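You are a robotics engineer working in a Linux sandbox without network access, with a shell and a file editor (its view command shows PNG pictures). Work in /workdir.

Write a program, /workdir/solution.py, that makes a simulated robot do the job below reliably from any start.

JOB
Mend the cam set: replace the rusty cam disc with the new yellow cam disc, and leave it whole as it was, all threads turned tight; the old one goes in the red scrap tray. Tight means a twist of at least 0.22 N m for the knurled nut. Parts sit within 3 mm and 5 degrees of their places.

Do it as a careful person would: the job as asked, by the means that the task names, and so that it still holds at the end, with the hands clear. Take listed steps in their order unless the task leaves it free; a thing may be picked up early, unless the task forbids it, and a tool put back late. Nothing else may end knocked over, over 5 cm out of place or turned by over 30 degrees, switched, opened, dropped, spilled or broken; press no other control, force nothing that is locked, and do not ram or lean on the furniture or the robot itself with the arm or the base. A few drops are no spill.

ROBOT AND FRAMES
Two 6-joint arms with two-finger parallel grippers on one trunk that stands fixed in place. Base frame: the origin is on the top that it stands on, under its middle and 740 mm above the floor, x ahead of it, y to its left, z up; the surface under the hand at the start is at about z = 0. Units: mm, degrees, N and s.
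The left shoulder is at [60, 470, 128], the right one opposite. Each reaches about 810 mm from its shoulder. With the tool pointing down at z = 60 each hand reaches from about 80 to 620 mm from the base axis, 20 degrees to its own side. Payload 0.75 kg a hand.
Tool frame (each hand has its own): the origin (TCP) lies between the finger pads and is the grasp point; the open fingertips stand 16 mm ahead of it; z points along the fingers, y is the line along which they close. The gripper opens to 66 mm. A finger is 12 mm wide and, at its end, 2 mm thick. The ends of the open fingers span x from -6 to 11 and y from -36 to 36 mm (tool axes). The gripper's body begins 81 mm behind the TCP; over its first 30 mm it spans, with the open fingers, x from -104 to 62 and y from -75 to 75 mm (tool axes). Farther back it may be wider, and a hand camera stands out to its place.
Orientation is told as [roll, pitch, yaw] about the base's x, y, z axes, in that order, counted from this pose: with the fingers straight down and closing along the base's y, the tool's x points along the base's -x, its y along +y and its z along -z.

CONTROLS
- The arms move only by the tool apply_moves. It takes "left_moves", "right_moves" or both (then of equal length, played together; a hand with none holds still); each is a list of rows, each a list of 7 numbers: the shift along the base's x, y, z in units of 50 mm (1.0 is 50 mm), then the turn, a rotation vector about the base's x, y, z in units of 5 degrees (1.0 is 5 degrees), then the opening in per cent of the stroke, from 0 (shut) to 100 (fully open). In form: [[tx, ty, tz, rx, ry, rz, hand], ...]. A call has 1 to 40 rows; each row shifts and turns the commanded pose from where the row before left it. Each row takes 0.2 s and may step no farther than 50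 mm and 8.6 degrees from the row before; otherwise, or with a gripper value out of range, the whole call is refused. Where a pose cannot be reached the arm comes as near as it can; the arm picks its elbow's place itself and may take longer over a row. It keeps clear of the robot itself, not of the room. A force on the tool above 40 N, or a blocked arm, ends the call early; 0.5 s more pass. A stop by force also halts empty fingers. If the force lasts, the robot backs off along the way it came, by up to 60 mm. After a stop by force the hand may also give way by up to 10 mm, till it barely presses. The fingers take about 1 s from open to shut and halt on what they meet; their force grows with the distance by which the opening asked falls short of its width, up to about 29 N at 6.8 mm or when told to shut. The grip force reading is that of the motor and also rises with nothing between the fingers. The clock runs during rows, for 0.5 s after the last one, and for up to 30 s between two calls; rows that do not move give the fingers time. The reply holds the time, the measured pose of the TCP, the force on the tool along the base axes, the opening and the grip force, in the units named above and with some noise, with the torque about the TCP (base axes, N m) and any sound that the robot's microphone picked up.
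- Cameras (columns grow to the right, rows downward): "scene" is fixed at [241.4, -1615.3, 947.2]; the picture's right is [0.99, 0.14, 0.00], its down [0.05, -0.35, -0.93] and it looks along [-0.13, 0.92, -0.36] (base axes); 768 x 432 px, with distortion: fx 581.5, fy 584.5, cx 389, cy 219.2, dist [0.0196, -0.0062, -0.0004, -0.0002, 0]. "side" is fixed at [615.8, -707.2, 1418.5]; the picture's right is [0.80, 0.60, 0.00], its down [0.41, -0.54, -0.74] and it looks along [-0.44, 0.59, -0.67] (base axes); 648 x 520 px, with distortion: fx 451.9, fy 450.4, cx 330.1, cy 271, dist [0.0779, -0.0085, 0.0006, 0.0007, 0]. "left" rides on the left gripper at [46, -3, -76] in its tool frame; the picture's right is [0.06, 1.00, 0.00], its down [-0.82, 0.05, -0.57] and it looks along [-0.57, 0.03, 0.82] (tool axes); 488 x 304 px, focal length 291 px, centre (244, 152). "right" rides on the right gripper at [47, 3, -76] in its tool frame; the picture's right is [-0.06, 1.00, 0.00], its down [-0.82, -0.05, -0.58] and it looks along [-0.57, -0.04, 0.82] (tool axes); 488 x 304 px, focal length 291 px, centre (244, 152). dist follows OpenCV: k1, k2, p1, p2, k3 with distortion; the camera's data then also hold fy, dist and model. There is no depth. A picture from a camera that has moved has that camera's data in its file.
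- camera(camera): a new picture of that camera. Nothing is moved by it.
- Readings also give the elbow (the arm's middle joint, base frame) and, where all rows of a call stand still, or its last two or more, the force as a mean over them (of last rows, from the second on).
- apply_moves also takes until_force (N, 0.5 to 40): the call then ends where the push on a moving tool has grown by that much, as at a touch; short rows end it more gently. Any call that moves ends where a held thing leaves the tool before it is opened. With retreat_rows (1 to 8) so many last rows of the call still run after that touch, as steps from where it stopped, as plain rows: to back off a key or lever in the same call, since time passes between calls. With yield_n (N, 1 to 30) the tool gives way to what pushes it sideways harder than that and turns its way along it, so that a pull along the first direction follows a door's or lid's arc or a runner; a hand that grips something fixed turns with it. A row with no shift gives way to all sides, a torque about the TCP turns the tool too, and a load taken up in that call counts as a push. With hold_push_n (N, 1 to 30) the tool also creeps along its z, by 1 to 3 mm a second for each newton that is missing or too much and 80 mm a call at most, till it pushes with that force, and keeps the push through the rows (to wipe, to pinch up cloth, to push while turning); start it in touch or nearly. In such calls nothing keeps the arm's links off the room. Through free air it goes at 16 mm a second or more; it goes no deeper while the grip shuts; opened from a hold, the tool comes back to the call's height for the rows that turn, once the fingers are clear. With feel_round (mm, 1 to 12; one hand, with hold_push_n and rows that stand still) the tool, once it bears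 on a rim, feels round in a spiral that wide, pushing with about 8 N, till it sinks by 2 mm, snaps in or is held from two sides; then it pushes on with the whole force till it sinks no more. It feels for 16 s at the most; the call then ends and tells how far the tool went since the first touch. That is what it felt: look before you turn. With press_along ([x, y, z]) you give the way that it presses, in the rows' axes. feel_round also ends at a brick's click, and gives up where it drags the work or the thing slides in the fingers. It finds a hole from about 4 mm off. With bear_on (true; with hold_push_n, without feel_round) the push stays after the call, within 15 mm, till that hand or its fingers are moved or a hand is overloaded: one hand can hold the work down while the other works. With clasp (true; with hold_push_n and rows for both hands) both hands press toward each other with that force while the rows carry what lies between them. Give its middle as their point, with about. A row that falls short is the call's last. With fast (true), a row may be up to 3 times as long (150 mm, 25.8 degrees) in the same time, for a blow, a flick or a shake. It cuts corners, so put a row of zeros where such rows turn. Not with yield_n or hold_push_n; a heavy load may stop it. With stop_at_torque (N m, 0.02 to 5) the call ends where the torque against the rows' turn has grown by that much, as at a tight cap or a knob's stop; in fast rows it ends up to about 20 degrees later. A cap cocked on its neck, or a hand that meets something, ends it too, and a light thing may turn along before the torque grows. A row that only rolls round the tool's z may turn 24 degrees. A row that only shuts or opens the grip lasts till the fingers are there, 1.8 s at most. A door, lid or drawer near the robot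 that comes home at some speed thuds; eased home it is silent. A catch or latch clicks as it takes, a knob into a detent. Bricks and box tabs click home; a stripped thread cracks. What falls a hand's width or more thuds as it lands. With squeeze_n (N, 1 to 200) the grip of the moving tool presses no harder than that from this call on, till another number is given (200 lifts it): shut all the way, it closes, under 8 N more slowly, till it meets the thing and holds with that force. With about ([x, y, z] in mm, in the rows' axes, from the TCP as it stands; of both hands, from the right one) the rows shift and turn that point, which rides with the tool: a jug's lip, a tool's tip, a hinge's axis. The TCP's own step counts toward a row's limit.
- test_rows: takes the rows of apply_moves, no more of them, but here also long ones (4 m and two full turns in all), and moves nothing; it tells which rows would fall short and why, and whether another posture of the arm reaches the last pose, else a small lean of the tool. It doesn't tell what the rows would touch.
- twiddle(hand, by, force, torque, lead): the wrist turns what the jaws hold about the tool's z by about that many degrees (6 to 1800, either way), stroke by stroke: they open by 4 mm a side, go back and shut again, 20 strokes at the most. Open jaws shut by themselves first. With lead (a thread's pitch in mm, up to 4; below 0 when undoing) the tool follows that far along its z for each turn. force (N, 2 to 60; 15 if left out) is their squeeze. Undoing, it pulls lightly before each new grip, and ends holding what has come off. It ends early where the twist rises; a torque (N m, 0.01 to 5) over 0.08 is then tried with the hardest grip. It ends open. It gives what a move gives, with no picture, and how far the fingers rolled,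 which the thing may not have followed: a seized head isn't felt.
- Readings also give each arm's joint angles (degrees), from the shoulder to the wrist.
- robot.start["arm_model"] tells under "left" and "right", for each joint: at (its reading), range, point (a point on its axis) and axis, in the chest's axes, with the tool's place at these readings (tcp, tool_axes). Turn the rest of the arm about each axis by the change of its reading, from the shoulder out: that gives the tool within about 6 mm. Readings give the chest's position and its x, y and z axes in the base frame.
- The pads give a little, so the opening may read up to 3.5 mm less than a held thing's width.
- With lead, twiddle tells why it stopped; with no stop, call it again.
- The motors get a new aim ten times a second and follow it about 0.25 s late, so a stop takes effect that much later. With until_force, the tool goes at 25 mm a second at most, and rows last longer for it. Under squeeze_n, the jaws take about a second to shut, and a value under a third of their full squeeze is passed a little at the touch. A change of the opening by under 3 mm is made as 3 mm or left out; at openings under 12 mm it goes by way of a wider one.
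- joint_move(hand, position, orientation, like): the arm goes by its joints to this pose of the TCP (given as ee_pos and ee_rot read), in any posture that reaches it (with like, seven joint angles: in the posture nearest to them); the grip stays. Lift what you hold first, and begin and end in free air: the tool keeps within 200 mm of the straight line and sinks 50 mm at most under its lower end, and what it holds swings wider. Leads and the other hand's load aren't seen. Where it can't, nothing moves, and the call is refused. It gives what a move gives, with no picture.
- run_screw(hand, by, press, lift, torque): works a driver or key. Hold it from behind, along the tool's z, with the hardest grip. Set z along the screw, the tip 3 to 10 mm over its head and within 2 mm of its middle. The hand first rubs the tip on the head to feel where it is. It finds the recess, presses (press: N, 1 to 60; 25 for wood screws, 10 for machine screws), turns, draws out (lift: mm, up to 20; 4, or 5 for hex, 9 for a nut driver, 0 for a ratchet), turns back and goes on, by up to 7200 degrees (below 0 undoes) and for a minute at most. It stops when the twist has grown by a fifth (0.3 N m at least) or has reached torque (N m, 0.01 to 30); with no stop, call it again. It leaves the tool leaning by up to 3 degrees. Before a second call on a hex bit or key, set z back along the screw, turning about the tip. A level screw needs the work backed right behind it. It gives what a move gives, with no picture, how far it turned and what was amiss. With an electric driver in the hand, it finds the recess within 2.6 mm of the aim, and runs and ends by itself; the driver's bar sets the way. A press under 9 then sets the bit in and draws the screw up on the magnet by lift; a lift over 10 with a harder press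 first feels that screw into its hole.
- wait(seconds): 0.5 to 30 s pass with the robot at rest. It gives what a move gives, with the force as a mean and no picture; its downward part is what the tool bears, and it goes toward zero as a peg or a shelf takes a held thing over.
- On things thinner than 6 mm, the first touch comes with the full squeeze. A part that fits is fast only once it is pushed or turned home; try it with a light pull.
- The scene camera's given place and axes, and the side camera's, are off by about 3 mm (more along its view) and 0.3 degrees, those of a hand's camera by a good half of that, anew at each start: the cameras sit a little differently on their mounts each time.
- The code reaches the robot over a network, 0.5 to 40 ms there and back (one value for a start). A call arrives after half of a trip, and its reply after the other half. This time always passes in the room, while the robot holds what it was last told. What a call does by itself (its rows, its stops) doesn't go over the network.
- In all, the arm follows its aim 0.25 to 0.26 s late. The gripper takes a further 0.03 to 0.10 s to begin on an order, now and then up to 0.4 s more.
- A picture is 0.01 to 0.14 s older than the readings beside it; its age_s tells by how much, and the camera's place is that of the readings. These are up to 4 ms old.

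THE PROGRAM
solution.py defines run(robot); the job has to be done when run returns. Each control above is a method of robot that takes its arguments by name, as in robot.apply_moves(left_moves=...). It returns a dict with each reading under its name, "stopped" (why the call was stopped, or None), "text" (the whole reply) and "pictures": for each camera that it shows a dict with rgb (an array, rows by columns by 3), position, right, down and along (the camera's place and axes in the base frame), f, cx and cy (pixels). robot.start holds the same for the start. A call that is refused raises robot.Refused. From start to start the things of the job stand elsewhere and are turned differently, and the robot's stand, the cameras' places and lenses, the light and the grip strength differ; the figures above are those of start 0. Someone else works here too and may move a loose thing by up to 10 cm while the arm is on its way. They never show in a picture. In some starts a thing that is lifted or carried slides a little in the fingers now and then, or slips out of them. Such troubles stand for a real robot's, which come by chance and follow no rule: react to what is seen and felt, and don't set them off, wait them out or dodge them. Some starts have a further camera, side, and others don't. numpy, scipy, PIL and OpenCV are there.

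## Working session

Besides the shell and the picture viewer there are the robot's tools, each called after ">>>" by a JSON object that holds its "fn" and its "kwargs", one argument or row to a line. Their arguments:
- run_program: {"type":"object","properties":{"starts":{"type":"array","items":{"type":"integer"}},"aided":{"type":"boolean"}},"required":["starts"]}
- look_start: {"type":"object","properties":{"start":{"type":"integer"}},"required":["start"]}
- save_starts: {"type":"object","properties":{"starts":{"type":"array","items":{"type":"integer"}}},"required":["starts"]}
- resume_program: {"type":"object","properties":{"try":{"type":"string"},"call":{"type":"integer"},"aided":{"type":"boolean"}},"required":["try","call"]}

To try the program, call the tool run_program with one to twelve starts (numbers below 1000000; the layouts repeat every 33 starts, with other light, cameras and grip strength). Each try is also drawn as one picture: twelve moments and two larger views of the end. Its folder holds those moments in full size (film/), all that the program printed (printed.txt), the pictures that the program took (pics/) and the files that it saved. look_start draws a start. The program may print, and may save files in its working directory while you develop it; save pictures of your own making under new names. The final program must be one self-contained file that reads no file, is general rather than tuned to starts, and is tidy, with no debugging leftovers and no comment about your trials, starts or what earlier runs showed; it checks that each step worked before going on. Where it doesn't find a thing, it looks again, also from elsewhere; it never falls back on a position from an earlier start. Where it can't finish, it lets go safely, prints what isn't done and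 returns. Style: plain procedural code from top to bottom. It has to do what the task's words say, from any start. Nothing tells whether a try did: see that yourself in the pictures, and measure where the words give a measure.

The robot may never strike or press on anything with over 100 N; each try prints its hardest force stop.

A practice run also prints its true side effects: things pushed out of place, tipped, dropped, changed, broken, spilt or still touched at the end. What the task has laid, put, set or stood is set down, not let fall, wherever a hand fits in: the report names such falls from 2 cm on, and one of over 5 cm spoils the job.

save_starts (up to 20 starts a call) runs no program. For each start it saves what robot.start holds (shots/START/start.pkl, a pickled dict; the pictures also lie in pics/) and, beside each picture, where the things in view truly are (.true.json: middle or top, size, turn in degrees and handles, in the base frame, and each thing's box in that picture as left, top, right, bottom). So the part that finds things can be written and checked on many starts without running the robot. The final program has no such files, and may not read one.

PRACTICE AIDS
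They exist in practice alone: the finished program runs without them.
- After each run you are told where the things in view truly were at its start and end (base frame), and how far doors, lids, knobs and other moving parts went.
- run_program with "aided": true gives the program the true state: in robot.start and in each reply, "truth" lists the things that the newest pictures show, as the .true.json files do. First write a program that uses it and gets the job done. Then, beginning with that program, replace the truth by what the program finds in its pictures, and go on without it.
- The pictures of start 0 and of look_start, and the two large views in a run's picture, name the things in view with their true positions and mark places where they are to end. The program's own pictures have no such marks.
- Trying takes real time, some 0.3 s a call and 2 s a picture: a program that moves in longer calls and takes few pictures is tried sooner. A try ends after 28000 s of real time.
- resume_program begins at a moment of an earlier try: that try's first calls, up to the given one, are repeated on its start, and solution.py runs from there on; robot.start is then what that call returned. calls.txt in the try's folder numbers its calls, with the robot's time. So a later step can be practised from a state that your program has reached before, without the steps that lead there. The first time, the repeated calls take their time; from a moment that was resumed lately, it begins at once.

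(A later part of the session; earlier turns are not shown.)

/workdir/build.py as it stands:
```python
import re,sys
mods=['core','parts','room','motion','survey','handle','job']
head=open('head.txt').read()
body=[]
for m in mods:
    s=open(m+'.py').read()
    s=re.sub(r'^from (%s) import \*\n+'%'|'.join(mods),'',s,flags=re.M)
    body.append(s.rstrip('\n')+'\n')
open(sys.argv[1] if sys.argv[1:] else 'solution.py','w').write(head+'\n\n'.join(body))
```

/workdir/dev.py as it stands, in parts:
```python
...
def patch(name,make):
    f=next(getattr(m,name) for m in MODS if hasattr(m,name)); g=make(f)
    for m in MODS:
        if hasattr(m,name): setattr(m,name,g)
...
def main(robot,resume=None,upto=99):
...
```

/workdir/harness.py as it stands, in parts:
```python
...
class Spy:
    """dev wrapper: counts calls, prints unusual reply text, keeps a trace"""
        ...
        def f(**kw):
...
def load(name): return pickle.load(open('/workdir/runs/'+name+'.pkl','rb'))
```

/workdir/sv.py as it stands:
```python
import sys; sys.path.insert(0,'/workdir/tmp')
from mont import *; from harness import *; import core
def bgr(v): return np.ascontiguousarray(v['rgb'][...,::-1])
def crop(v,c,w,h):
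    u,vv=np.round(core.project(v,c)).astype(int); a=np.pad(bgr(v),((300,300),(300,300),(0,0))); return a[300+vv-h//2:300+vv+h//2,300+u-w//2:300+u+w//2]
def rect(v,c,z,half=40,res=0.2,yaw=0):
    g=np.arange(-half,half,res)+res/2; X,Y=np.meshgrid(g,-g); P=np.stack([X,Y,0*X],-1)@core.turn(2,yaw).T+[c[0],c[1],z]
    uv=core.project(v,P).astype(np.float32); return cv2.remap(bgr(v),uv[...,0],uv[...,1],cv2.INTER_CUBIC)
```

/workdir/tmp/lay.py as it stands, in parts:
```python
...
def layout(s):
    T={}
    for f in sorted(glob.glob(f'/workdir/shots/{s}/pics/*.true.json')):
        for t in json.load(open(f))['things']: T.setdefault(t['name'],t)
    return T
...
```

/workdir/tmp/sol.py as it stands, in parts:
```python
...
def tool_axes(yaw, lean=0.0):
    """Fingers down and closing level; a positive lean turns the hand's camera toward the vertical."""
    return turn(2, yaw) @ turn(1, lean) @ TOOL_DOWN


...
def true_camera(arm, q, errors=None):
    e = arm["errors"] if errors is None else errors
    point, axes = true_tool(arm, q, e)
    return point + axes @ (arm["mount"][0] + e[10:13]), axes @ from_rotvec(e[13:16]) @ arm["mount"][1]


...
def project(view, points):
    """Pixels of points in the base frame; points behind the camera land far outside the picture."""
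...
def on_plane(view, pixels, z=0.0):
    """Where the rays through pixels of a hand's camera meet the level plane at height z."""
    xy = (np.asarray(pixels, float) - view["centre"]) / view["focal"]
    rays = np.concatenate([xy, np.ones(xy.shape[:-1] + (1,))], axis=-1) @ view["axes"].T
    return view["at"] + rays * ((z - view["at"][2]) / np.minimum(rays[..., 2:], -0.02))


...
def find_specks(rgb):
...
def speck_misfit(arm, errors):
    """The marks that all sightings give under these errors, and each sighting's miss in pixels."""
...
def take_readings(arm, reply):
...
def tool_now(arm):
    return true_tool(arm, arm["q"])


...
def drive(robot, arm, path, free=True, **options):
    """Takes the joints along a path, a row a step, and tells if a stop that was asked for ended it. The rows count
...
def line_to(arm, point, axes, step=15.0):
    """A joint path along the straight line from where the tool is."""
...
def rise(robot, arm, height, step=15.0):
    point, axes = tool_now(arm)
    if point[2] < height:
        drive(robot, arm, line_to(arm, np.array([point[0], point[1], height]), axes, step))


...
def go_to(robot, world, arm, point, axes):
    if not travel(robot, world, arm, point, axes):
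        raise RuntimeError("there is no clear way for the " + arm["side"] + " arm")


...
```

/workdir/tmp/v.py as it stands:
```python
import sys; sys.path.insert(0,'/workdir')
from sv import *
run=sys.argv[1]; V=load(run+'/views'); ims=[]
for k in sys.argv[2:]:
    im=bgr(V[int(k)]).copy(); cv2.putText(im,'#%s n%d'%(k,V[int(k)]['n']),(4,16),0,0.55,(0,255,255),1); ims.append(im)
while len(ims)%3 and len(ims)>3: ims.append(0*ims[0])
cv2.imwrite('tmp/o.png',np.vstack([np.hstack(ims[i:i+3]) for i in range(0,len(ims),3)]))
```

```bash
cd /workdir && cat > tmp/cal.py <<'EOF'
import sys; sys.path.insert(0,'/workdir'); sys.path.insert(0,'/workdir/tmp')
from harness import *; from job import *; from lay import layout
run=sys.argv[1]; w,n=load(run+'/end'); s=int(run.split('start')[1]); T=layout(s%33)
print('true nut',T['knurled nut'].get('centre',T['knurled nut'].get('top')), 'found',w['stack'])
for arm in w['arms']:
    marks,miss=speck_misfit(arm,arm['errors']); cnt=np.bincount(arm['sight_mark'])[arm['sight_mark']]
    print(arm['side'],'tuned',arm['tuned'],'e',arm['errors'])
    for k in range(len(arm['shots'])):
        m=(arm['sight_shot']==k)&(cnt>1); d=np.linalg.norm(miss[m],axis=1)
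        at,ax=true_camera(arm,arm['shots'][k])
        print('  ',k,'q',np.round(arm['shots'][k]),'cam',np.round(at),'n',np.sum(arm['sight_shot']==k),'linked',m.sum(),'med %.2f p90 %.2f max %.2f'%(np.median(d),np.percentile(d,90),d.max()) if m.any() else '')
EOF
python tmp/cal.py 019_start12; python tmp/cal.py 019_start14;  python tmp/cal.py 019_start8; python tmp/cal.py 019_start27; python tmp/cal.py 017_start0
```

```text
true nut [348.0, -65.0, 107.0] found [332.97 -60.04   0.  ]
left tuned True e [ 0.    0.22  0.65  0.47 -2.77 -0.8  -0.09 -0.   -0.09  0.56 -0.23 -1.94 -1.14 -0.2   0.33  0.02 -0.3  -0.37  0.17  0.39 -0.38]
   0 q [-21. -10.  85.  -1. 113.   0.] cam [279. 381. 394.] n 16 linked 13 med 0.32 p90 0.42 max 0.52
   1 q [-48. -19.  94.  -0. 105.  12.] cam [201. 321. 385.] n 27 linked 19 med 0.36 p90 0.60 max 0.72
   2 q [-80. -23.  97.   3. 111.  29.] cam [112. 301. 390.] n 24 linked 0 
   3 q [-70.   6.  68.  -5. 118. -21.] cam [144. 162. 389.] n 25 linked 20 med 0.22 p90 0.45 max 0.79
   4 q [-52.  24.  70.   1.  73.  -6.] cam [340. 103. 230.] n 33 linked 22 med 1.45 p90 1.72 max 1.79
   5 q [-57.  38.  55.  10.  77. -43.] cam [332.  22. 179.] n 35 linked 18 med 0.63 p90 1.04 max 1.27
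   6 q [-43.  42.  49. -12.  82.  49.] cam [455. 117. 181.] n 36 linked 13 med 0.22 p90 0.82 max 1.01
   7 q [-49.  41.  57.  -3.  69.  13.] cam [403.  75. 142.] n 32 linked 17 med 1.03 p90 1.33 max 1.84
   8 q [-62.  29.  57.  11.  86. -45.] cam [282.  34. 249.] n 26 linked 15 med 0.84 p90 1.14 max 1.31
right tuned True e [-0.    0.33 -0.28  2.    3.13  1.66 -0.48 -0.14 -0.91 -1.17  0.36 -1.43  3.2  -0.06  0.11  0.03 -0.06  0.01  0.11  0.   -0.15]
   0 q [ 21. -10.  84.   0. 113.  -0.] cam [ 267. -383.  401.] n 27 linked 7 med 0.69 p90 1.15 max 1.40
   1 q [ 48. -19.  94.   0. 105. -12.] cam [ 194. -325.  386.] n 10 linked 0 
   2 q [ 81. -23.  97.  -3. 111. -28.] cam [ 107. -309.  391.] n 16 linked 0 
   3 q [ 69.   6.  69.   5. 117.  20.] cam [ 140. -176.  394.] n 16 linked 0 
   4 q [ 53.  22.  53.   0. 106.  -5.] cam [ 297. -146.  344.] n 34 linked 25 med 0.48 p90 0.90 max 1.08
   5 q [ 51.  30.  49.   0. 100. -68.] cam [ 383. -125.  287.] n 34 linked 18 med 0.38 p90 0.68 max 0.72
   6 q [58. 30. 52. -2. 97. 72.] cam [276. -36. 283.] n 34 linked 20 med 0.54 p90 1.19 max 1.47
   7 q [55. 29. 61. -2. 88.  8.] cam [309. -95. 242.] n 42 linked 25 med 0.46 p90 0.87 max 1.09
   8 q [ 52.  23.  45.  -2. 109. -25.] cam [ 323. -161.  370.] n 36 linked 28 med 0.60 p90 0.97 max 1.04
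true nut [108.0, -34.0, 107.0] found [ 99.72 -33.98   0.  ]
left tuned True e [-0.    0.31 -0.11  2.05  1.45 -0.82  0.01 -0.06 -0.25  0.03 -1.5  -1.78  0.54 -0.08 -0.05  0.02  0.08 -0.12  0.02 -0.25  0.24]
   0 q [-22. -10.  84.  -1. 113.  -1.] cam [275. 380. 399.] n 19 linked 13 med 0.13 p90 0.31 max 0.46
   1 q [-47. -19.  94.  -0. 105.  13.] cam [201. 328. 387.] n 25 linked 25 med 0.12 p90 0.23 max 0.92
   2 q [-81. -23.  97.   3. 111.  29.] cam [113. 306. 394.] n 25 linked 18 med 0.10 p90 0.26 max 0.38
   3 q [-70.   6.  68.  -4. 118. -21.] cam [144. 169. 392.] n 41 linked 38 med 0.17 p90 0.50 max 0.82
   4 q [-68.  25.  68.  -0.  71.  -7.] cam [233.  33. 223.] n 34 linked 31 med 0.24 p90 0.47 max 0.95
   5 q [-73.  40.  52.   8.  76. -43.] cam [207. -41. 175.] n 30 linked 25 med 0.27 p90 0.66 max 0.78
   6 q [-58.  43.  47. -13.  79.  48.] cam [346.  17. 176.] n 36 linked 25 med 0.35 p90 0.61 max 0.78
   7 q [-64.  42.  55.  -5.  67.  13.] cam [288.  -8. 135.] n 43 linked 36 med 0.29 p90 0.54 max 0.80
right tuned True e [-0.    0.44 -0.2  -0.03  2.28  0.27 -0.16 -0.15 -0.15  0.09  0.08 -1.38  0.57  0.08 -0.19  0.02  0.03 -0.05 -0.25 -0.09  0.11]
   0 q [ 22. -10.  85.   0. 113.  -0.] cam [ 275. -383.  397.] n 37 linked 16 med 0.39 p90 0.75 max 0.81
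   1 q [ 48. -19.  94.   0. 105. -12.] cam [ 199. -328.  388.] n 31 linked 31 med 0.19 p90 0.36 max 0.65
   2 q [ 81. -23.  97.  -3. 111. -28.] cam [ 111. -304.  392.] n 32 linked 16 med 0.13 p90 0.34 max 0.76
   3 q [ 70.   6.  68.   5. 118.  21.] cam [ 144. -170.  393.] n 51 linked 49 med 0.12 p90 0.33 max 0.98
   4 q [84.  7. 74.  0. 97.  9.] cam [  84. -123.  341.] n 32 linked 28 med 0.14 p90 0.33 max 0.97
   5 q [ 80.  15.  74.  -0.  89. -71.] cam [177. -65. 278.] n 22 linked 13 med 0.16 p90 0.32 max 0.45
   6 q [87. 14. 75.  0. 88. 71.] cam [ 39. -49. 280.] n 39 linked 35 med 0.20 p90 0.49 max 1.01
   7 q [83. 13. 84.  0. 81.  9.] cam [ 94. -90. 246.] n 29 linked 25 med 0.12 p90 0.26 max 0.69
true nut [191.0, -165.0, 107.0] found [ 188.88 -166.68    0.  ]
left tuned False e [-0.    0.3   0.11  1.78  1.2  -5.45 -0.13  0.16 -0.11  1.16 -0.85  1.71 -0.63 -0.33 -0.3  -0.06 -0.04  0.77 -0.42 -0.08  0.18]
   0 q [-22. -10.  85.  -0. 112.   0.] cam [279. 381. 392.] n 20 linked 14 med 0.33 p90 0.59 max 0.80
   1 q [-48. -19.  94.  -0. 105.  12.] cam [203. 326. 385.] n 25 linked 22 med 0.31 p90 0.47 max 0.51
   2 q [-81. -23.  97.   3. 111.  28.] cam [116. 306. 392.] n 37 linked 18 med 0.34 p90 0.45 max 0.70
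   3 q [-70.   6.  68.  -5. 118. -21.] cam [149. 168. 390.] n 28 linked 22 med 0.36 p90 0.59 max 0.77
right tuned True e [ 0.    0.33 -0.25 -1.39  1.7  -1.94  0.12 -0.22 -0.91  0.15  1.78  0.57 -3.08  0.04  0.04 -0.02 -0.15  0.13  1.04 -0.07 -0.  ]
   0 q [ 22. -10.  85.   0. 112.   0.] cam [ 277. -382.  398.] n 31 linked 11 med 0.55 p90 1.20 max 1.26
   1 q [ 48. -19.  93.   0. 105. -12.] cam [ 204. -327.  394.] n 22 linked 17 med 0.82 p90 1.08 max 1.25
   2 q [ 81. -23.  97.  -3. 110. -28.] cam [ 116. -304.  396.] n 49 linked 31 med 0.32 p90 0.74 max 0.94
   3 q [ 69.   6.  68.   5. 118.  21.] cam [ 148. -169.  394.] n 29 linked 25 med 0.57 p90 1.15 max 1.32
   4 q [ 70. -16.  99.   1.  95.  12.] cam [ 130. -250.  349.] n 25 linked 20 med 0.72 p90 0.93 max 1.13
   5 q [ 63.  -8. 104.   1.  83. -69.] cam [ 234. -223.  283.] n 40 linked 25 med 0.24 p90 0.47 max 0.79
   6 q [ 74.  -9. 104.   1.  83.  75.] cam [ 101. -165.  285.] n 29 linked 19 med 0.44 p90 0.78 max 0.82
   7 q [ 68.  -9. 111.   1.  76.  11.] cam [ 148. -222.  250.] n 31 linked 18 med 0.32 p90 0.59 max 0.61
true nut [320.0, 73.0, 107.0] found [322.43  76.95   0.  ]
left tuned True e [-0.    0.32 -0.43  1.99  1.2  -0.03 -0.04 -0.07 -0.15  0.09 -2.29  0.52 -0.46 -0.02 -0.24 -0.01  0.14  0.21  0.15 -0.32  0.35]
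   0 q [-21.  -9.  84.  -1. 113.   0.] cam [283. 383. 399.] n 36 linked 23 med 0.15 p90 0.25 max 0.40
   1 q [-48. -20.  94.  -0. 105.  12.] cam [203. 327. 388.] n 38 linked 38 med 0.13 p90 0.25 max 0.50
   2 q [-81. -24.  98.   3. 111.  28.] cam [114. 309. 393.] n 37 linked 26 med 0.19 p90 0.37 max 0.69
   3 q [-70.   6.  69.  -5. 117. -20.] cam [150. 170. 390.] n 32 linked 32 med 0.12 p90 0.27 max 0.58
   4 q [-56.  12.  67.  -2. 100.   3.] cam [268. 162. 343.] n 23 linked 22 med 0.20 p90 0.31 max 0.39
   5 q [-61.  20.  67.  -1.  92. -75.] cam [244.  58. 285.] n 21 linked 19 med 0.21 p90 0.33 max 0.51
   6 q [-54.  22.  64.  -2.  94.  81.] cam [366. 127. 285.] n 34 linked 21 med 0.20 p90 0.36 max 0.59
   7 q [-57.  18.  76.  -2.  84.   4.] cam [285. 129. 246.] n 23 linked 17 med 0.12 p90 0.27 max 0.27
right tuned True e [ 0.    0.2   0.19  0.89 -0.78  2.56 -0.11 -0.1  -0.3  -0.1  -1.06  1.84 -0.76 -0.18 -0.15 -0.01  0.03  0.11  0.31 -0.17  0.17]
   0 q [ 22. -10.  85.  -0. 112.  -0.] cam [ 279. -375.  392.] n 28 linked 10 med 0.33 p90 0.42 max 0.47
   1 q [ 48. -19.  93.   0. 105. -12.] cam [ 198. -318.  386.] n 30 linked 23 med 0.16 p90 0.38 max 0.41
   2 q [ 80. -23.  97.  -3. 111. -29.] cam [ 108. -301.  390.] n 21 linked 9 med 0.17 p90 0.42 max 0.46
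   3 q [ 70.   6.  68.   4. 118.  21.] cam [ 141. -162.  392.] n 32 linked 25 med 0.16 p90 0.35 max 0.39
   4 q [87. 20. 77. -5. 70. 10.] cam [ 76. -25. 227.] n 30 linked 18 med 0.37 p90 0.67 max 0.85
   5 q [ 75.  41.  51.  13.  82. -64.] cam [208.  40. 178.] n 16 linked 13 med 0.28 p90 0.49 max 0.64
   6 q [ 94.  41.  50. -15.  83.  62.] cam [  9.  68. 176.] n 36 linked 21 med 0.15 p90 0.28 max 0.47
   7 q [86. 36. 68. -4. 64.  9.] cam [ 92.  32. 137.] n 29 linked 19 med 0.17 p90 0.39 max 0.56
   8 q [ 72.  26.  62.  11.  83. -51.] cam [210. -23. 251.] n 17 linked 15 med 0.15 p90 0.49 max 1.04
true nut [95.0, -114.0, 107.0] found [ 102.25 -115.74    0.  ]
left tuned True e [-0.    0.29 -0.48  0.09  0.41  0.15 -0.05 -0.02 -0.31  0.23 -0.34 -1.2   0.27  0.05  0.02  0.02 -0.05  0.14 -0.22  0.14 -0.12]
   0 q [-22. -10.  86.  -0. 112.   0.] cam [277. 381. 394.] n 19 linked 13 med 0.12 p90 0.37 max 0.52
   1 q [-48. -19.  93.  -0. 106.  12.] cam [198. 326. 394.] n 19 linked 19 med 0.24 p90 0.58 max 1.01
   2 q [-80. -23.  97.   3. 111.  28.] cam [113. 304. 393.] n 23 linked 10 med 0.30 p90 0.48 max 0.60
   3 q [-70.   6.  67.  -5. 118. -21.] cam [144. 167. 395.] n 28 linked 28 med 0.29 p90 0.49 max 0.74
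   4 q [-65.   8.  89.   0.  83.  -5.] cam [205. 146. 259.] n 30 linked 24 med 0.24 p90 0.40 max 0.93
   5 q [-68.  19.  85.   0.  77. -83.] cam [183.  42. 199.] n 20 linked 14 med 0.25 p90 0.47 max 0.54
   6 q [-61.  19.  85.   0.  76.  73.] cam [308. 117. 198.] n 25 linked 16 med 0.23 p90 0.43 max 0.61
   7 q [-64.  19.  91.   0.  70.  -4.] cam [223. 116. 168.] n 21 linked 16 med 0.25 p90 0.48 max 0.55
right tuned True e [-0.    0.15  0.29 -1.3  -2.06 -2.12 -0.03 -0.02  0.02 -0.13 -1.56  0.8   0.53  0.04 -0.09 -0.03 -0.14 -0.19 -0.03 -0.17  0.18]
   0 q [ 22. -10.  85.   0. 112.  -0.] cam [ 283. -379.  388.] n 20 linked 11 med 0.23 p90 0.52 max 0.59
   1 q [ 48. -19.  93.   0. 105. -13.] cam [ 209. -320.  385.] n 23 linked 23 med 0.20 p90 0.46 max 0.69
   2 q [ 81. -23.  97.  -3. 111. -28.] cam [ 114. -295.  385.] n 25 linked 22 med 0.25 p90 0.55 max 0.69
   3 q [ 70.   6.  68.   5. 118.  21.] cam [ 148. -161.  384.] n 34 linked 28 med 0.20 p90 0.33 max 0.39
   4 q [ 85. -11.  94.   2.  98.  12.] cam [  68. -211.  344.] n 22 linked 19 med 0.17 p90 0.39 max 0.65
   5 q [ 79.  -3.  98.   1.  87. -69.] cam [ 159. -158.  282.] n 25 linked 15 med 0.19 p90 0.53 max 0.70
   6 q [89. -4. 99.  2. 87. 75.] cam [  23. -140.  282.] n 33 linked 23 med 0.26 p90 0.55 max 0.94
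   7 q [ 84.  -4. 105.   1.  81.  12.] cam [  78. -180.  247.] n 29 linked 16 med 0.26 p90 0.45 max 0.51
```

```bash
cd /workdir && python tmp/v.py 019_start12 4 5 6 7 8 9 10 11 12
```

```text
(no output)
```

View /workdir/tmp/o.png

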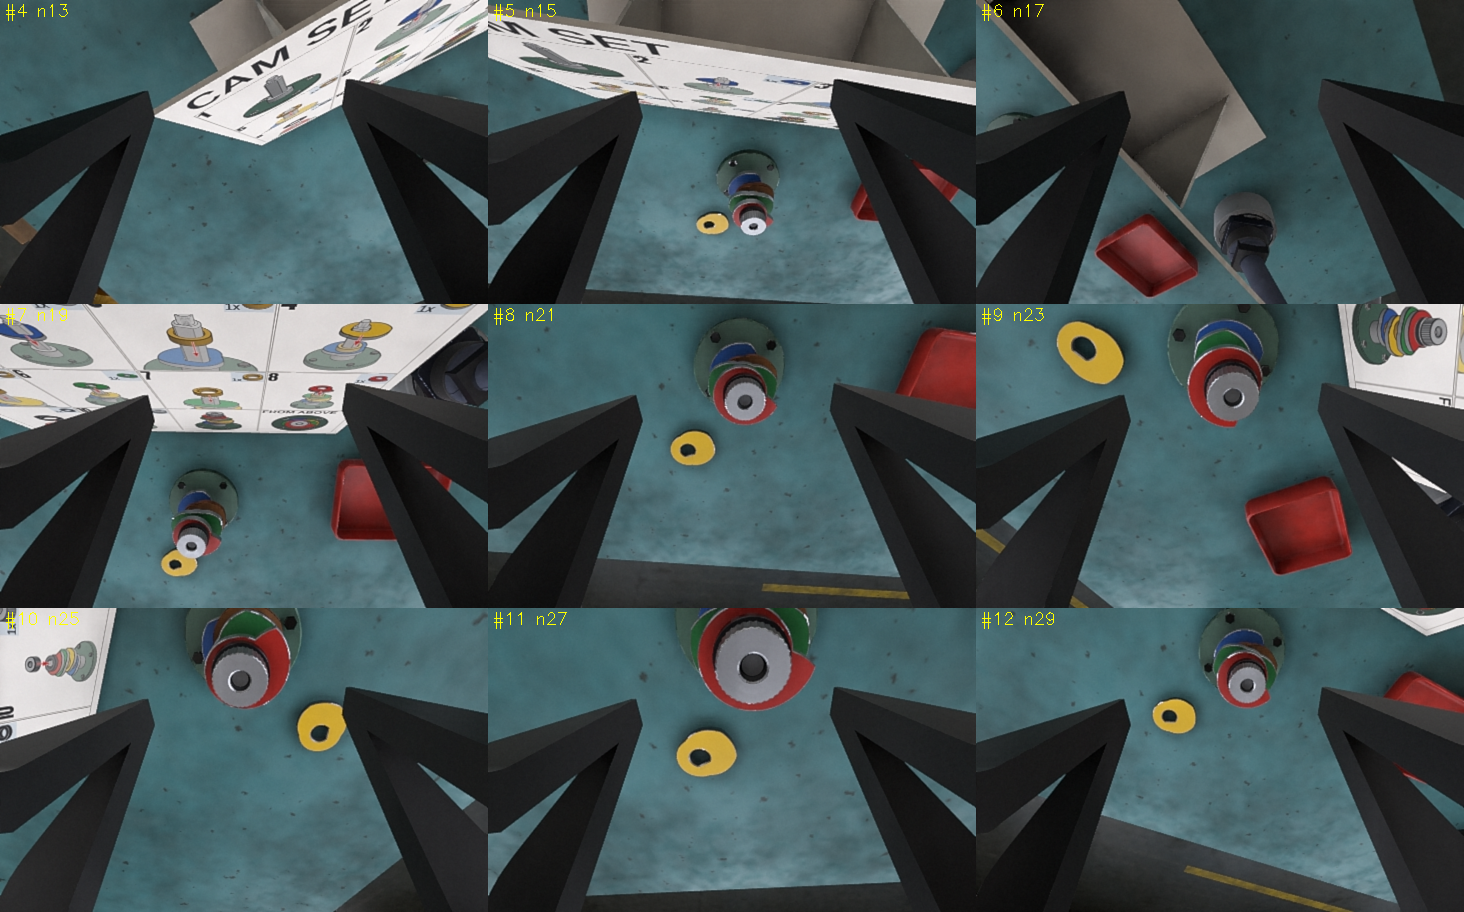

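```bash
cd /workdir && python - <<'EOF'
import pickle,numpy as np
np.set_printoptions(precision=3,suppress=True,linewidth=200)
for s in range(33):
    st=pickle.load(open(f'shots/{s}/start.pkl','rb'))
    print(s,[(k,round(p['f'],1),p.get('fy'),p['cx'],p['cy'],p.get('dist'),p.get('model'),p.get('age_s')) for k,p in st['pictures'].items() if k in('left','right')])
print(st['pictures']['left'].keys())
EOF
```

```text
0 [('right', 291.0, None, 244.0, 152.0, None, None, 0.017), ('left', 291.0, None, 244.0, 152.0, None, None, 0.027)]
1 [('right', 291.0, None, 244.0, 152.0, None, None, 0.041), ('left', 291.0, None, 244.0, 152.0, None, None, 0.03)]
2 [('right', 291.0, None, 244.0, 152.0, None, None, 0.024), ('left', 291.0, None, 244.0, 152.0, None, None, 0.049)]
3 [('right', 291.0, None, 244.0, 152.0, None, None, 0.016), ('left', 291.0, None, 244.0, 152.0, None, None, 0.041)]
4 [('right', 291.0, None, 244.0, 152.0, None, None, 0.024), ('left', 291.0, None, 244.0, 152.0, None, None, 0.053)]
5 [('right', 291.0, None, 244.0, 152.0, None, None, 0.03), ('left', 291.0, None, 244.0, 152.0, None, None, 0.04)]
6 [('right', 291.0, None, 244.0, 152.0, None, None, 0.078), ('left', 291.0, None, 244.0, 152.0, None, None, 0.082)]
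7 [('right', 291.0, None, 244.0, 152.0, None, None, 0.014), ('left', 291.0, None, 244.0, 152.0, None, None, 0.018)]
8 [('right', 291.0, None, 244.0, 152.0, None, None, 0.097), ('left', 291.0, None, 244.0, 152.0, None, None, 0.119)]
9 [('right', 291.0, None, 244.0, 152.0, None, None, 0.042), ('left', 291.0, None, 244.0, 152.0, None, None, 0.043)]
10 [('right', 291.0, None, 244.0, 152.0, None, None, 0.024), ('left', 291.0, None, 244.0, 152.0, None, None, 0.055)]
11 [('right', 291.0, None, 244.0, 152.0, None, None, 0.071), ('left', 291.0, None, 244.0, 152.0, None, None, 0.08)]
12 [('right', 291.0, None, 244.0, 152.0, None, None, 0.098), ('left', 291.0, None, 244.0, 152.0, None, None, 0.086)]
13 [('right', 291.0, None, 244.0, 152.0, None, None, 0.043), ('left', 291.0, None, 244.0, 152.0, None, None, 0.056)]
14 [('right', 291.0, None, 244.0, 152.0, None, None, 0.03), ('left', 291.0, None, 244.0, 152.0, None, None, 0.035)]
15 [('right', 291.0, None, 244.0, 152.0, None, None, 0.027), ('left', 291.0, None, 244.0, 152.0, None, None, 0.018)]
16 [('right', 291.0, None, 244.0, 152.0, None, None, 0.046), ('left', 291.0, None, 244.0, 152.0, None, None, 0.042)]
17 [('right', 291.0, None, 244.0, 152.0, None, None, 0.117), ('left', 291.0, None, 244.0, 152.0, None, None, 0.124)]
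18 [('right', 291.0, None, 244.0, 152.0, None, None, 0.09), ('left', 291.0, None, 244.0, 152.0, None, None, 0.102)]
19 [('right', 291.0, None, 244.0, 152.0, None, None, 0.039), ('left', 291.0, None, 244.0, 152.0, None, None, 0.042)]
20 [('right', 291.0, None, 244.0, 152.0, None, None, 0.102), ('left', 291.0, None, 244.0, 152.0, None, None, 0.117)]
21 [('right', 291.0, None, 244.0, 152.0, None, None, 0.045), ('left', 291.0, None, 244.0, 152.0, None, None, 0.048)]
22 [('right', 291.0, None, 244.0, 152.0, None, None, 0.042), ('left', 291.0, None, 244.0, 152.0, None, None, 0.041)]
23 [('right', 291.0, None, 244.0, 152.0, None, None, 0.116), ('left', 291.0, None, 244.0, 152.0, None, None, 0.107)]
24 [('right', 291.0, None, 244.0, 152.0, None, None, 0.034), ('left', 291.0, None, 244.0, 152.0, None, None, 0.032)]
25 [('right', 291.0, None, 244.0, 152.0, None, None, 0.047), ('left', 291.0, None, 244.0, 152.0, None, None, 0.048)]
26 [('right', 291.0, None, 244.0, 152.0, None, None, 0.096), ('left', 291.0, None, 244.0, 152.0, None, None, 0.113)]
27 [('right', 291.0, None, 244.0, 152.0, None, None, 0.047), ('left', 291.0, None, 244.0, 152.0, None, None, 0.052)]
28 [('right', 291.0, None, 244.0, 152.0, None, None, 0.081), ('left', 291.0, None, 244.0, 152.0, None, None, 0.102)]
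29 [('right', 291.0, None, 244.0, 152.0, None, None, 0.018), ('left', 291.0, None, 244.0, 152.0, None, None, 0.031)]
30 [('right', 291.0, None, 244.0, 152.0, None, None, 0.027), ('left', 291.0, None, 244.0, 152.0, None, None, 0.023)]
31 [('right', 291.0, None, 244.0, 152.0, None, None, 0.053), ('left', 291.0, None, 244.0, 152.0, None, None, 0.025)]
32 [('right', 291.0, None, 244.0, 152.0, None, None, 0.093), ('left', 291.0, None, 244.0, 152.0, None, None, 0.112)]
dict_keys(['position', 'right', 'down', 'along', 'f', 'cx', 'cy', 'age_s', 'rgb'])
```

```bash
cd /workdir && cat > solution.py <<'EOF'
import sys; sys.path.insert(0,'/workdir')
from dev import *
import dev
def make(f):
    def g(robot,arm):
        a=f(robot,arm); q0=arm['q'].copy()
        r=robot.wait(seconds=0.5); take_readings(arm,r); b=f(robot,arm)
        sa,sb=find_specks(a['rgb']),find_specks(b['rgb']); d,j=cKDTree(sb).query(sa); ok=d<4
        px=np.median(sb[j[ok]]-sa[ok],axis=0); pred=np.median(project(b,on_plane(a,sa))-sa,axis=0)
        print('WAIT dq(read->pic)',a['q']-q0,'dq(pic->pic)',b['q']-a['q'],'px',px,'pred',pred)
        return b
    return g
patch('look',make)
def run(robot): main(robot,upto=2)
EOF
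```

```text
(no output)
```

>>> {"fn": "run_program", "kwargs": {
  "starts": [12,8]
}}

```text
start 12: the program ran to its end; ended at 49 s after 51 calls; force stops 0; side effects: none; picture: runs/020_start12/film.png
truly, at the start (base frame, mm): blue cam disc middle [348.0, -73.0, 34.0], turned 136.0 degrees; yellow cam disc middle [461.0, -14.0, 4.0], turned 160.0 degrees; green cam disc middle [348.0, -65.0, 70.0], turned 136.0 degrees; red cam disc middle [349.0, -60.0, 88.0], turned 136.0 degrees; thrust collar middle [348.0, -65.0, 96.0], turned 136.0 degrees; knurled nut middle [348.0, -65.0, 107.0], turned 136.0 degrees; rusty cam disc middle [344.0, -60.0, 52.0], turned 136.0 degrees; scrap top [146.0, 114.0, 4.0], turned 136.0 degrees; leaflet middle [223.0, -229.0, 133.0], turned 136.0 degrees; red scrap tray middle [146.0, 114.0, 15.0], turned 136.0 degrees
truly, at the end (base frame, mm): blue cam disc middle [348.0, -73.0, 34.0], turned 136.0 degrees; yellow cam disc middle [461.0, -14.0, 4.0], turned 160.0 degrees; green cam disc middle [348.0, -65.0, 70.0], turned 136.0 degrees; red cam disc middle [349.0, -60.0, 88.0], turned 136.0 degrees; thrust collar middle [348.0, -65.0, 96.0], turned 136.0 degrees; knurled nut middle [348.0, -65.0, 107.0], turned 136.0 degrees; rusty cam disc middle [344.0, -60.0, 52.0], turned 136.0 degrees; scrap top [146.0, 114.0, 4.0], turned 136.0 degrees; leaflet middle [223.0, -229.0, 133.0], turned 136.0 degrees; red scrap tray middle [146.0, 114.0, 15.0], turned 136.0 degrees
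px [-3.01 -0.03] pred [-1.05  0.05]
WAIT dq(read->pic) [-0.02  0.04 -0.07 -0.04  0.07  0.  ] dq(pic->pic) [ 0.27  0.01  0.02 -0.19  0.16 -0.02] px [-0.93  2.19] pred [-0.63  1.66]
WAIT dq(read->pic) [-0.02  0.   -0.06  0.09  0.13  0.1 ] dq(pic->pic) [ 0.    0.05 -0.1   0.02  0.05  0.05] px [ 0.93 -0.22] pred [ 0.01 -0.13]
WAIT dq(read->pic) [-0.08  0.15 -0.24  0.11  0.11 -0.02] dq(pic->pic) [-0.02  0.04 -0.17 -0.01 -0.02 -0.12] px [ 0.05 -2.67] pred [-0.06 -1.07]
WAIT dq(read->pic) [-0.06  0.15 -0.18  0.02  0.12  0.04] dq(pic->pic) [ 0.03 -0.05  0.38 -0.   -0.23  0.04] px [-0.61  1.38] pred [-0.55  0.8 ]
WAIT dq(read->pic) [-0.02 -0.11  0.18  0.03 -0.18  0.05] dq(pic->pic) [ 0.    0.11 -0.1  -0.01 -0.07  0.03] px [-1.02 -0.18] pred [-0.56 -0.06]
WAIT dq(read->pic) [-0.06 -0.12  0.17  0.1  -0.04 -0.05] dq(pic->pic) [-0.05 -0.01  0.01  0.03 -0.03 -0.06] px [ 0.15 -0.08] pred [ 0.1  -0.18]
== END ok True calls 51 t 49.4 pics 24 real 80

start 8: the program ran to its end; ended at 48 s after 51 calls; force stops 0; side effects: none; picture: runs/020_start8/film.png
truly, at the start (base frame, mm): blue cam disc middle [192.0, -157.0, 34.0], turned -45.0 degrees; cam spacer middle [191.0, -165.0, 43.0], turned -45.0 degrees; yellow cam disc middle [265.0, -26.0, 4.0], turned -166.0 degrees; green cam disc middle [191.0, -165.0, 70.0], turned -45.0 degrees; cam spacer middle [191.0, -165.0, 79.0], turned -45.0 degrees; red cam disc middle [191.0, -170.0, 88.0], turned -45.0 degrees; thrust collar middle [191.0, -165.0, 96.0], turned -46.0 degrees; knurled nut middle [191.0, -165.0, 107.0], turned -45.0 degrees; rusty cam disc middle [196.0, -170.0, 52.0], turned -45.0 degrees; scrap top [388.0, -351.0, 4.0], turned -45.0 degrees; red scrap tray middle [388.0, -351.0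, 15.0], turned -45.0 degrees
truly, at the end (base frame, mm): blue cam disc middle [192.0, -157.0, 34.0], turned -45.0 degrees; cam spacer middle [191.0, -165.0, 43.0], turned -45.0 degrees; yellow cam disc middle [265.0, -26.0, 4.0], turned -166.0 degrees; green cam disc middle [191.0, -165.0, 70.0], turned -45.0 degrees; cam spacer middle [191.0, -165.0, 79.0], turned -45.0 degrees; red cam disc middle [191.0, -170.0, 88.0], turned -45.0 degrees; thrust collar middle [191.0, -165.0, 96.0], turned -46.0 degrees; knurled nut middle [191.0, -165.0, 107.0], turned -45.0 degrees; rusty cam disc middle [196.0, -170.0, 52.0], turned -45.0 degrees; scrap top [388.0, -351.0, 4.0], turned -45.0 degrees; red scrap tray middle [388.0, -351.0, 15.0], turned -45.0 degrees; leaflet middle [499.0, -7.0, 133.0], turned -45.0 degrees
0.01 -0.08] px [-1.71  0.29] pred [-0.76  0.25]
WAIT dq(read->pic) [ 0.09 -0.03  0.06 -0.13 -0.1   0.08] dq(pic->pic) [-0.01 -0.01 -0.01 -0.04  0.03 -0.01] px [-0.52  0.54] pred [0.2 0.2]
WAIT dq(read->pic) [ 0.04  0.13 -0.2  -0.03  0.04  0.07] dq(pic->pic) [ 0.01  0.05 -0.08  0.05  0.01  0.07] px [-0.23 -1.22] pred [-0.32 -0.2 ]
WAIT dq(read->pic) [-0.04 -0.04  0.06 -0.04 -0.02 -0.07] dq(pic->pic) [ 0.03 -0.05  0.2  -0.06 -0.13  0.01] px [0.7  1.09] pred [0.25 0.51]
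WAIT dq(read->pic) [-0.    0.02  0.   -0.02 -0.11  0.03] dq(pic->pic) [-0.02  0.04 -0.02 -0.    0.01 -0.09] px [-1.51  0.68] pred [-0.27  0.12]
WAIT dq(read->pic) [-0.05  0.    0.04  0.03 -0.04  0.  ] dq(pic->pic) [ 0.26  0.01 -0.02 -0.01  0.22  0.38] px [1.67 1.24] pred [1.17 1.51]
WAIT dq(read->pic) [ 0.05 -0.03  0.01 -0.04 -0.05  0.11] dq(pic->pic) [-0.    0.    0.01  0.   -0.07 -0.06] px [-0.64 -0.04] pred [-0.24 -0.38]
== END ok True calls 51 t 47.9 pics 24 real 76
```

```bash
cd /workdir && cat runs/020_start12/log.txt | cut -c1-170; python tmp/cal.py 020_start12;  python tmp/cal.py 020_start8
```

```text
== 0 find the things call 0 t=0
    size_up S=[345. -65.] L=[ 213.67 -232.67  135.66] T=[135. 110. 138.] Y=[450. -15.]
WAIT dq(read->pic) [ 0.03  0.01  0.01  0.01 -0.04  0.08] dq(pic->pic) [-0.04 -0.21  0.26 -0.04 -0.11  0.24] px [0.11 2.66] pred [0.91 0.63]
    learn_from left False n=18 links=0 e=[0. 0. 0. 0. 0. 0.]
WAIT dq(read->pic) [-0.09 -0.03  0.01  0.03 -0.08 -0.1 ] dq(pic->pic) [-0.02 -0.02  0.03  0.04 -0.04 -0.  ] px [ 1.07 -0.54] pred [-0.16 -0.1 ]
    learn_from left True n=28 links=12 e=[-0.   -0.02 -0.14  0.69 -2.14 -0.18]
WAIT dq(read->pic) [-0.1   0.02 -0.05  0.06  0.03 -0.06] dq(pic->pic) [-0.03 -0.01  0.01  0.11  0.08  0.05] px [0.06 1.12] pred [-0.14  0.82]
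    learn_from left True n=26 links=8 e=[-0.    0.01 -0.13  0.63 -2.11 -0.06]
WAIT dq(read->pic) [ 0.    0.05 -0.04  0.03 -0.08 -0.04] dq(pic->pic) [ 0.    0.03 -0.04 -0.03 -0.   -0.04] px [0.13 0.08] pred [ 0.12 -0.02]
    learn_from left True n=24 links=19 e=[ 0.   -0.02 -0.08  0.63 -1.96 -0.17]
WAIT dq(read->pic) [-0.11  0.02  0.    0.04  0.07 -0.06] dq(pic->pic) [ 0.   -0.03  0.08  0.01  0.07 -0.13] px [-0.05  2.73] pred [-0.48  0.8 ]
    learn_from right False n=28 links=0 e=[0. 0. 0. 0. 0. 0.]
WAIT dq(read->pic) [-0.06 -0.    0.03  0.13 -0.01 -0.05] dq(pic->pic) [-0.03 -0.05  0.03  0.03  0.03 -0.29] px [-3.01 -0.03] pred [-1.05  0.05]
    learn_from right False n=8 links=0 e=[0. 0. 0. 0. 0. 0.]
WAIT dq(read->pic) [-0.02  0.04 -0.07 -0.04  0.07  0.  ] dq(pic->pic) [ 0.27  0.01  0.02 -0.19  0.16 -0.02] px [-0.93  2.19] pred [-0.63  1.66]
    learn_from right False n=17 links=0 e=[0. 0. 0. 0. 0. 0.]
WAIT dq(read->pic) [-0.02  0.   -0.06  0.09  0.13  0.1 ] dq(pic->pic) [ 0.    0.05 -0.1   0.02  0.05  0.05] px [ 0.93 -0.22] pred [ 0.01 -0.13]
    learn_from right False n=17 links=0 e=[0. 0. 0. 0. 0. 0.]
    size_up S=[355. -60.] L=[ 225.98 -228.51  135.48] T=[150. 115. 138.] Y=[455. -10.]
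== 1 measure the cam set call 35 t=30.9
WAIT dq(read->pic) [-0.08  0.15 -0.24  0.11  0.11 -0.02] dq(pic->pic) [-0.02  0.04 -0.17 -0.01 -0.02 -0.12] px [ 0.05 -2.67] pred [-0.06 -1.07]
    learn_from right True n=37 links=9 e=[-0.   -0.21  0.03  1.13  2.49  1.55]
WAIT dq(read->pic) [-0.06  0.15 -0.18  0.02  0.12  0.04] dq(pic->pic) [ 0.03 -0.05  0.38 -0.   -0.23  0.04] px [-0.61  1.38] pred [-0.55  0.8 ]
    learn_from right True n=35 links=17 e=[ 0.   -0.33  0.05  1.08  2.56  1.46]
WAIT dq(read->pic) [-0.02 -0.11  0.18  0.03 -0.18  0.05] dq(pic->pic) [ 0.    0.11 -0.1  -0.01 -0.07  0.03] px [-1.02 -0.18] pred [-0.56 -0.06]
    learn_from right True n=32 links=18 e=[ 0.   -0.12 -0.05  1.    2.53  1.46]
WAIT dq(read->pic) [-0.06 -0.12  0.17  0.1  -0.04 -0.05] dq(pic->pic) [-0.05 -0.01  0.01  0.03 -0.03 -0.06] px [ 0.15 -0.08] pred [ 0.1  -0.18]
    learn_from right True n=37 links=21 e=[ 0.   -0.09 -0.11  1.01  2.57  1.46]
    match_shape #23 nut 0.75 [337. -63. 114.] yaw 0
    fit_part nut [337.79 -61.99 112.86] yaw -0.0 q=0.91
    match_shape #23 red 0.47 [337.79 -61.99  92.  ] yaw 136
    fit_part red [337.53 -62.26  92.  ] yaw 137.4 q=0.99
    size_up S=[337.79 -61.99] L=[ 215.97 -230.76  135.22] T=[150. 110. 138.] Y=[450. -15.]
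true nut [348.0, -65.0, 107.0] found [337.79 -61.99   0.  ]
left tuned False e [ 0.   -0.02 -0.08  0.63 -1.96 -0.17 -0.02 -0.    0.08  0.03 -0.81  0.28 -0.24 -0.07 -0.11 -0.   -0.01  0.    0.01 -0.01  0.03]
   0 q [-21. -10.  85.  -1. 112.   0.] cam [280. 383. 395.] n 18 linked 15 med 0.10 p90 0.34 max 0.47
   1 q [-48. -19.  94.  -0. 105.  12.] cam [204. 322. 386.] n 28 linked 23 med 0.07 p90 0.16 max 0.48
   2 q [-80. -23.  97.   3. 111.  29.] cam [116. 300. 393.] n 26 linked 8 med 0.10 p90 0.13 max 0.14
   3 q [-70.   6.  67.  -5. 118. -21.] cam [147. 163. 391.] n 24 linked 19 med 0.06 p90 0.19 max 0.45
right tuned True e [ 0.   -0.09 -0.11  1.01  2.57  1.46 -0.02 -0.01  0.09 -0.08 -0.23 -1.1  -0.32 -0.02  0.12  0.02  0.25  0.22  0.07  0.01 -0.  ]
   0 q [ 21. -10.  84.   0. 113.  -0.] cam [ 271. -384.  402.] n 28 linked 3 med 0.15 p90 0.30 max 0.34
   1 q [ 48. -19.  94.   0. 105. -12.] cam [ 197. -327.  388.] n 8 linked 2 med 0.20 p90 0.20 max 0.20
   2 q [ 81. -23.  97.  -3. 111. -28.] cam [ 109. -309.  394.] n 17 linked 2 med 0.13 p90 0.16 max 0.17
   3 q [ 69.   6.  68.   5. 118.  21.] cam [ 144. -173.  396.] n 17 linked 14 med 0.18 p90 0.36 max 0.38
   4 q [ 52.  22.  53.   0. 106.  -7.] cam [ 307. -151.  343.] n 37 linked 28 med 0.17 p90 0.33 max 0.78
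   5 q [ 51.  31.  50.  -1.  98. -70.] cam [ 396. -126.  284.] n 35 linked 19 med 0.12 p90 0.31 max 0.48
   6 q [57. 29. 54. -1. 95. 70.] cam [287. -43. 278.] n 32 linked 20 med 0.10 p90 0.13 max 0.20
   7 q [54. 28. 62. -1. 88.  9.] cam [ 314. -101.  243.] n 37 linked 21 med 0.10 p90 0.34 max 0.60
true nut [191.0, -165.0, 107.0] found [ 188.72 -167.55    0.  ]
left tuned False e [ 0.    0.13  0.13  2.02  1.19 -4.02 -0.01 -0.01  0.05 -0.26 -1.26 -0.17  0.28 -0.04 -0.11 -0.03  0.09 -0.08  0.   -0.03  0.04]
   0 q [-22. -10.  85.  -0. 113.  -0.] cam [275. 381. 395.] n 20 linked 13 med 0.06 p90 0.14 max 0.15
   1 q [-48. -19.  94.  -0. 105.  12.] cam [199. 325. 387.] n 25 linked 22 med 0.08 p90 0.17 max 0.37
   2 q [-81. -23.  97.   3. 111.  28.] cam [112. 306. 393.] n 36 linked 18 med 0.11 p90 0.24 max 0.32
   3 q [-70.   6.  68.  -5. 118. -21.] cam [145. 167. 391.] n 28 linked 21 med 0.08 p90 0.18 max 0.40
right tuned True e [-0.    0.04 -0.07 -1.43  1.52 -2.08 -0.01 -0.    0.15  0.14  1.7   0.3  -3.31 -0.    0.09 -0.02 -0.11 -0.06  0.71 -0.06  0.05]
   0 q [ 22. -10.  85.   0. 112.   0.] cam [ 275. -383.  398.] n 29 linked 12 med 0.18 p90 0.31 max 0.72
   1 q [ 48. -19.  93.   0. 105. -12.] cam [ 201. -329.  394.] n 25 linked 19 med 0.15 p90 0.26 max 0.49
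   2 q [ 81. -23.  97.  -3. 111. -28.] cam [ 114. -307.  397.] n 48 linked 34 med 0.12 p90 0.35 max 0.66
   3 q [ 70.   6.  68.   5. 118.  21.] cam [ 146. -171.  397.] n 27 linked 22 med 0.14 p90 0.29 max 0.32
   4 q [ 70. -15.  99.   1.  95.  12.] cam [ 130. -250.  346.] n 24 linked 22 med 0.11 p90 0.21 max 0.37
   5 q [ 63.  -7. 102.   2.  84. -70.] cam [ 236. -219.  286.] n 42 linked 26 med 0.11 p90 0.23 max 0.43
   6 q [ 73.  -8. 103.   1.  83.  75.] cam [ 102. -165.  286.] n 31 linked 20 med 0.14 p90 0.22 max 0.30
   7 q [ 69.  -8. 110.   1.  76.  11.] cam [ 147. -221.  250.] n 27 linked 20 med 0.14 p90 0.32 max 0.33
```

```bash
cd /workdir && cat > solution.py <<'EOF'
import sys; sys.path.insert(0,'/workdir')
from dev import *
def run(robot):
    world,n=load('020_start12/end'); robot=Spy(robot,n); arm=world['worker']
    for a in world['arms']: take_readings(a,robot.start)
    def watch(tag,goal):
        P=[tool_now(arm)[0]-goal]; Q=[arm['q']]
        for k in range(3):
            take_readings(arm,robot.wait(seconds=0.5)); P.append(tool_now(arm)[0]-goal); Q.append(arm['q'])
        print(tag,' '.join(str(np.round(p,1)) for p in P),'| dq',np.round(Q[-1]-Q[0],2))
    R=tool_axes(50)
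    for base in (np.array([380,-130,170.]),np.array([450,-20,100.])):
        go_to(robot,world,arm,base,R); watch('travel',base)
        p=base
        for d in ([0,0,-36],[0,0,-13],[0,0,0],[0,0,0],[3,0,0],[0,0,0],[0,-2,0],[0,0,0],[0,0,13],[0,0,0],[0,0,0]):
            p=p+d; drive(robot,arm,line_to(arm,p,R)); watch(str(d),p)
        rise(robot,arm,190)
EOF
```

```text
(no output)
```

>>> {"fn": "resume_program", "kwargs": {
  "try": "020_start12",
  "call": 51
}}

```text
start 12: the program crashed; ended at 99 s after 50 calls; force stops 0; side effects: none; picture: runs/021_start12/film.png
truly, at the start (base frame, mm): blue cam disc middle [348.0, -73.0, 34.0], turned 136.0 degrees; yellow cam disc middle [461.0, -14.0, 4.0], turned 160.0 degrees; green cam disc middle [348.0, -65.0, 70.0], turned 136.0 degrees; red cam disc middle [349.0, -60.0, 88.0], turned 136.0 degrees; thrust collar middle [348.0, -65.0, 96.0], turned 136.0 degrees; knurled nut middle [348.0, -65.0, 107.0], turned 136.0 degrees; rusty cam disc middle [344.0, -60.0, 52.0], turned 136.0 degrees; scrap top [146.0, 114.0, 4.0], turned 136.0 degrees; leaflet middle [223.0, -229.0, 133.0], turned 136.0 degrees; red scrap tray middle [146.0, 114.0, 15.0], turned 136.0 degrees
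truly, at the end (base frame, mm): blue cam disc middle [348.0, -73.0, 34.0], turned 136.0 degrees; yellow cam disc middle [461.0, -14.0, 4.0], turned 160.0 degrees; green cam disc middle [348.0, -65.0, 70.0], turned 136.0 degrees; red cam disc middle [349.0, -60.0, 88.0], turned 136.0 degrees; thrust collar middle [348.0, -65.0, 96.0], turned 136.0 degrees; knurled nut middle [348.0, -65.0, 107.0], turned 136.0 degrees; rusty cam disc middle [344.0, -60.0, 52.0], turned 136.0 degrees; scrap top [146.0, 114.0, 4.0], turned 136.0 degrees; leaflet middle [200.0, -247.0, 133.0], turned 133.0 degrees; red scrap tray middle [146.0, 114.0, 15.0], turned 136.0 degrees
  6.9] [ 0.4 -1.8  6.5] [ 0.4 -1.8  6.5] [ 0.4 -1.8  6.5] | dq [ 0.01  0.06 -0.01 -0.   -0.05  0.01]
[0, 0, -13] [-0.1  0.3 -0. ] [ 0.1  0.5 -0.5] [ 0.1  0.5 -0.5] [ 0.1  0.5 -0.5] | dq [-0.    0.08 -0.02 -0.   -0.05  0.  ]
[0, 0, 0] [ 0.2 -2.1 -2.6] [ 0.3 -2.  -2.8] [ 0.3 -2.  -2.8] [ 0.3 -2.  -2.8] | dq [-0.01  0.02  0.    0.   -0.03 -0.01]
[0, 0, 0] [ 0.  -0.1 -2.6] [-0.1 -0.1 -2.6] [-0.1 -0.1 -2.6] [-0.1 -0.1 -2.6] | dq [ 0.01 -0.01  0.02 -0.   -0.01  0.01]
[3, 0, 0] [-0.9  0.1  1. ] [ 0.6 -0.4  1. ] [ 0.6 -0.4  1. ] [ 0.6 -0.4  1. ] | dq [-0.23 -0.01  0.02  0.12 -0.2  -0.05]
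[0, 0, 0] [0.6 0.6 0.7] [0.5 0.6 0.6] [0.5 0.6 0.6] [0.5 0.6 0.6] | dq [ 0.01 -0.01  0.03 -0.   -0.03  0.01]
[0, -2, 0] [ 1.2 -1.2 -2.4] [ 1.2 -1.5 -2.7] [ 1.2 -1.5 -2.7] [ 1.2 -1.5 -2.7] | dq [-0.02  0.04 -0.   -0.01  0.07 -0.02]
[0, 0, 0] [ 0.4 -2.  -1.1] [ 0.3 -1.9 -1. ] [ 0.3 -1.9 -1. ] [ 0.3 -1.9 -1. ] | dq [ 0.02 -0.   -0.01 -0.    0.02  0.02]
[0, 0, 13] [-0.8 -0.1  0. ] [-0.9  0.   0.3] [-0.9  0.   0.3] [-0.9  0.   0.3] | dq [-0.02  0.07 -0.15  0.09  0.19 -0.04]
[0, 0, 0] [0.  0.9 0.3] [ 0.1 -0.1  0.4] [ 0.1 -0.1  0.4] [ 0.1 -0.1  0.4] | dq [ 0.05  0.05 -0.11 -0.33  0.33  0.11]
[0, 0, 0] [0.3 0.1 0.4] [0.3 0.1 0.4] [0.3 0.1 0.4] [0.3 0.1 0.4] | dq [0. 0. 0. 0. 0. 0.]
   [101 t=98.9 apply_moves] ['the right upper arm leant on something, up to 16 N', 'stops so far: 1', 'stopped in row 5 (right hand): the arm was blocked (upper arm on something outside); the commanded pose is now the measured one'] 
Traceback (most recent call last):
  File "solution.py", line 13, in run
    go_to(robot,world,arm,base,R); watch('travel',base)
    ~~~~~^^^^^^^^^^^^^^^^^^^^^^^^
  File "/workdir/handle.py", line 25, in go_to
    if not travel(robot, world, arm, point, axes):
           ~~~~~~^^^^^^^^^^^^^^^^^^^^^^^^^^^^^^^^
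  File "/workdir/motion.py", line 168, in travel
    follow(robot, arm, corners)
    ~~~~~~^^^^^^^^^^^^^^^^^^^^^
  File "/workdir/motion.py", line 122, in follow
    drive(robot, arm, np.array(path))
    ~~~~~^^^^^^^^^^^^^^^^^^^^^^^^^^^^
  File "/workdir/motion.py", line 61, in drive
    raise RuntimeError(reply["stopped"])
RuntimeError: stopped in row 5 (right hand): the arm was blocked (upper arm on something outside); the commanded pose is now the measured one
```

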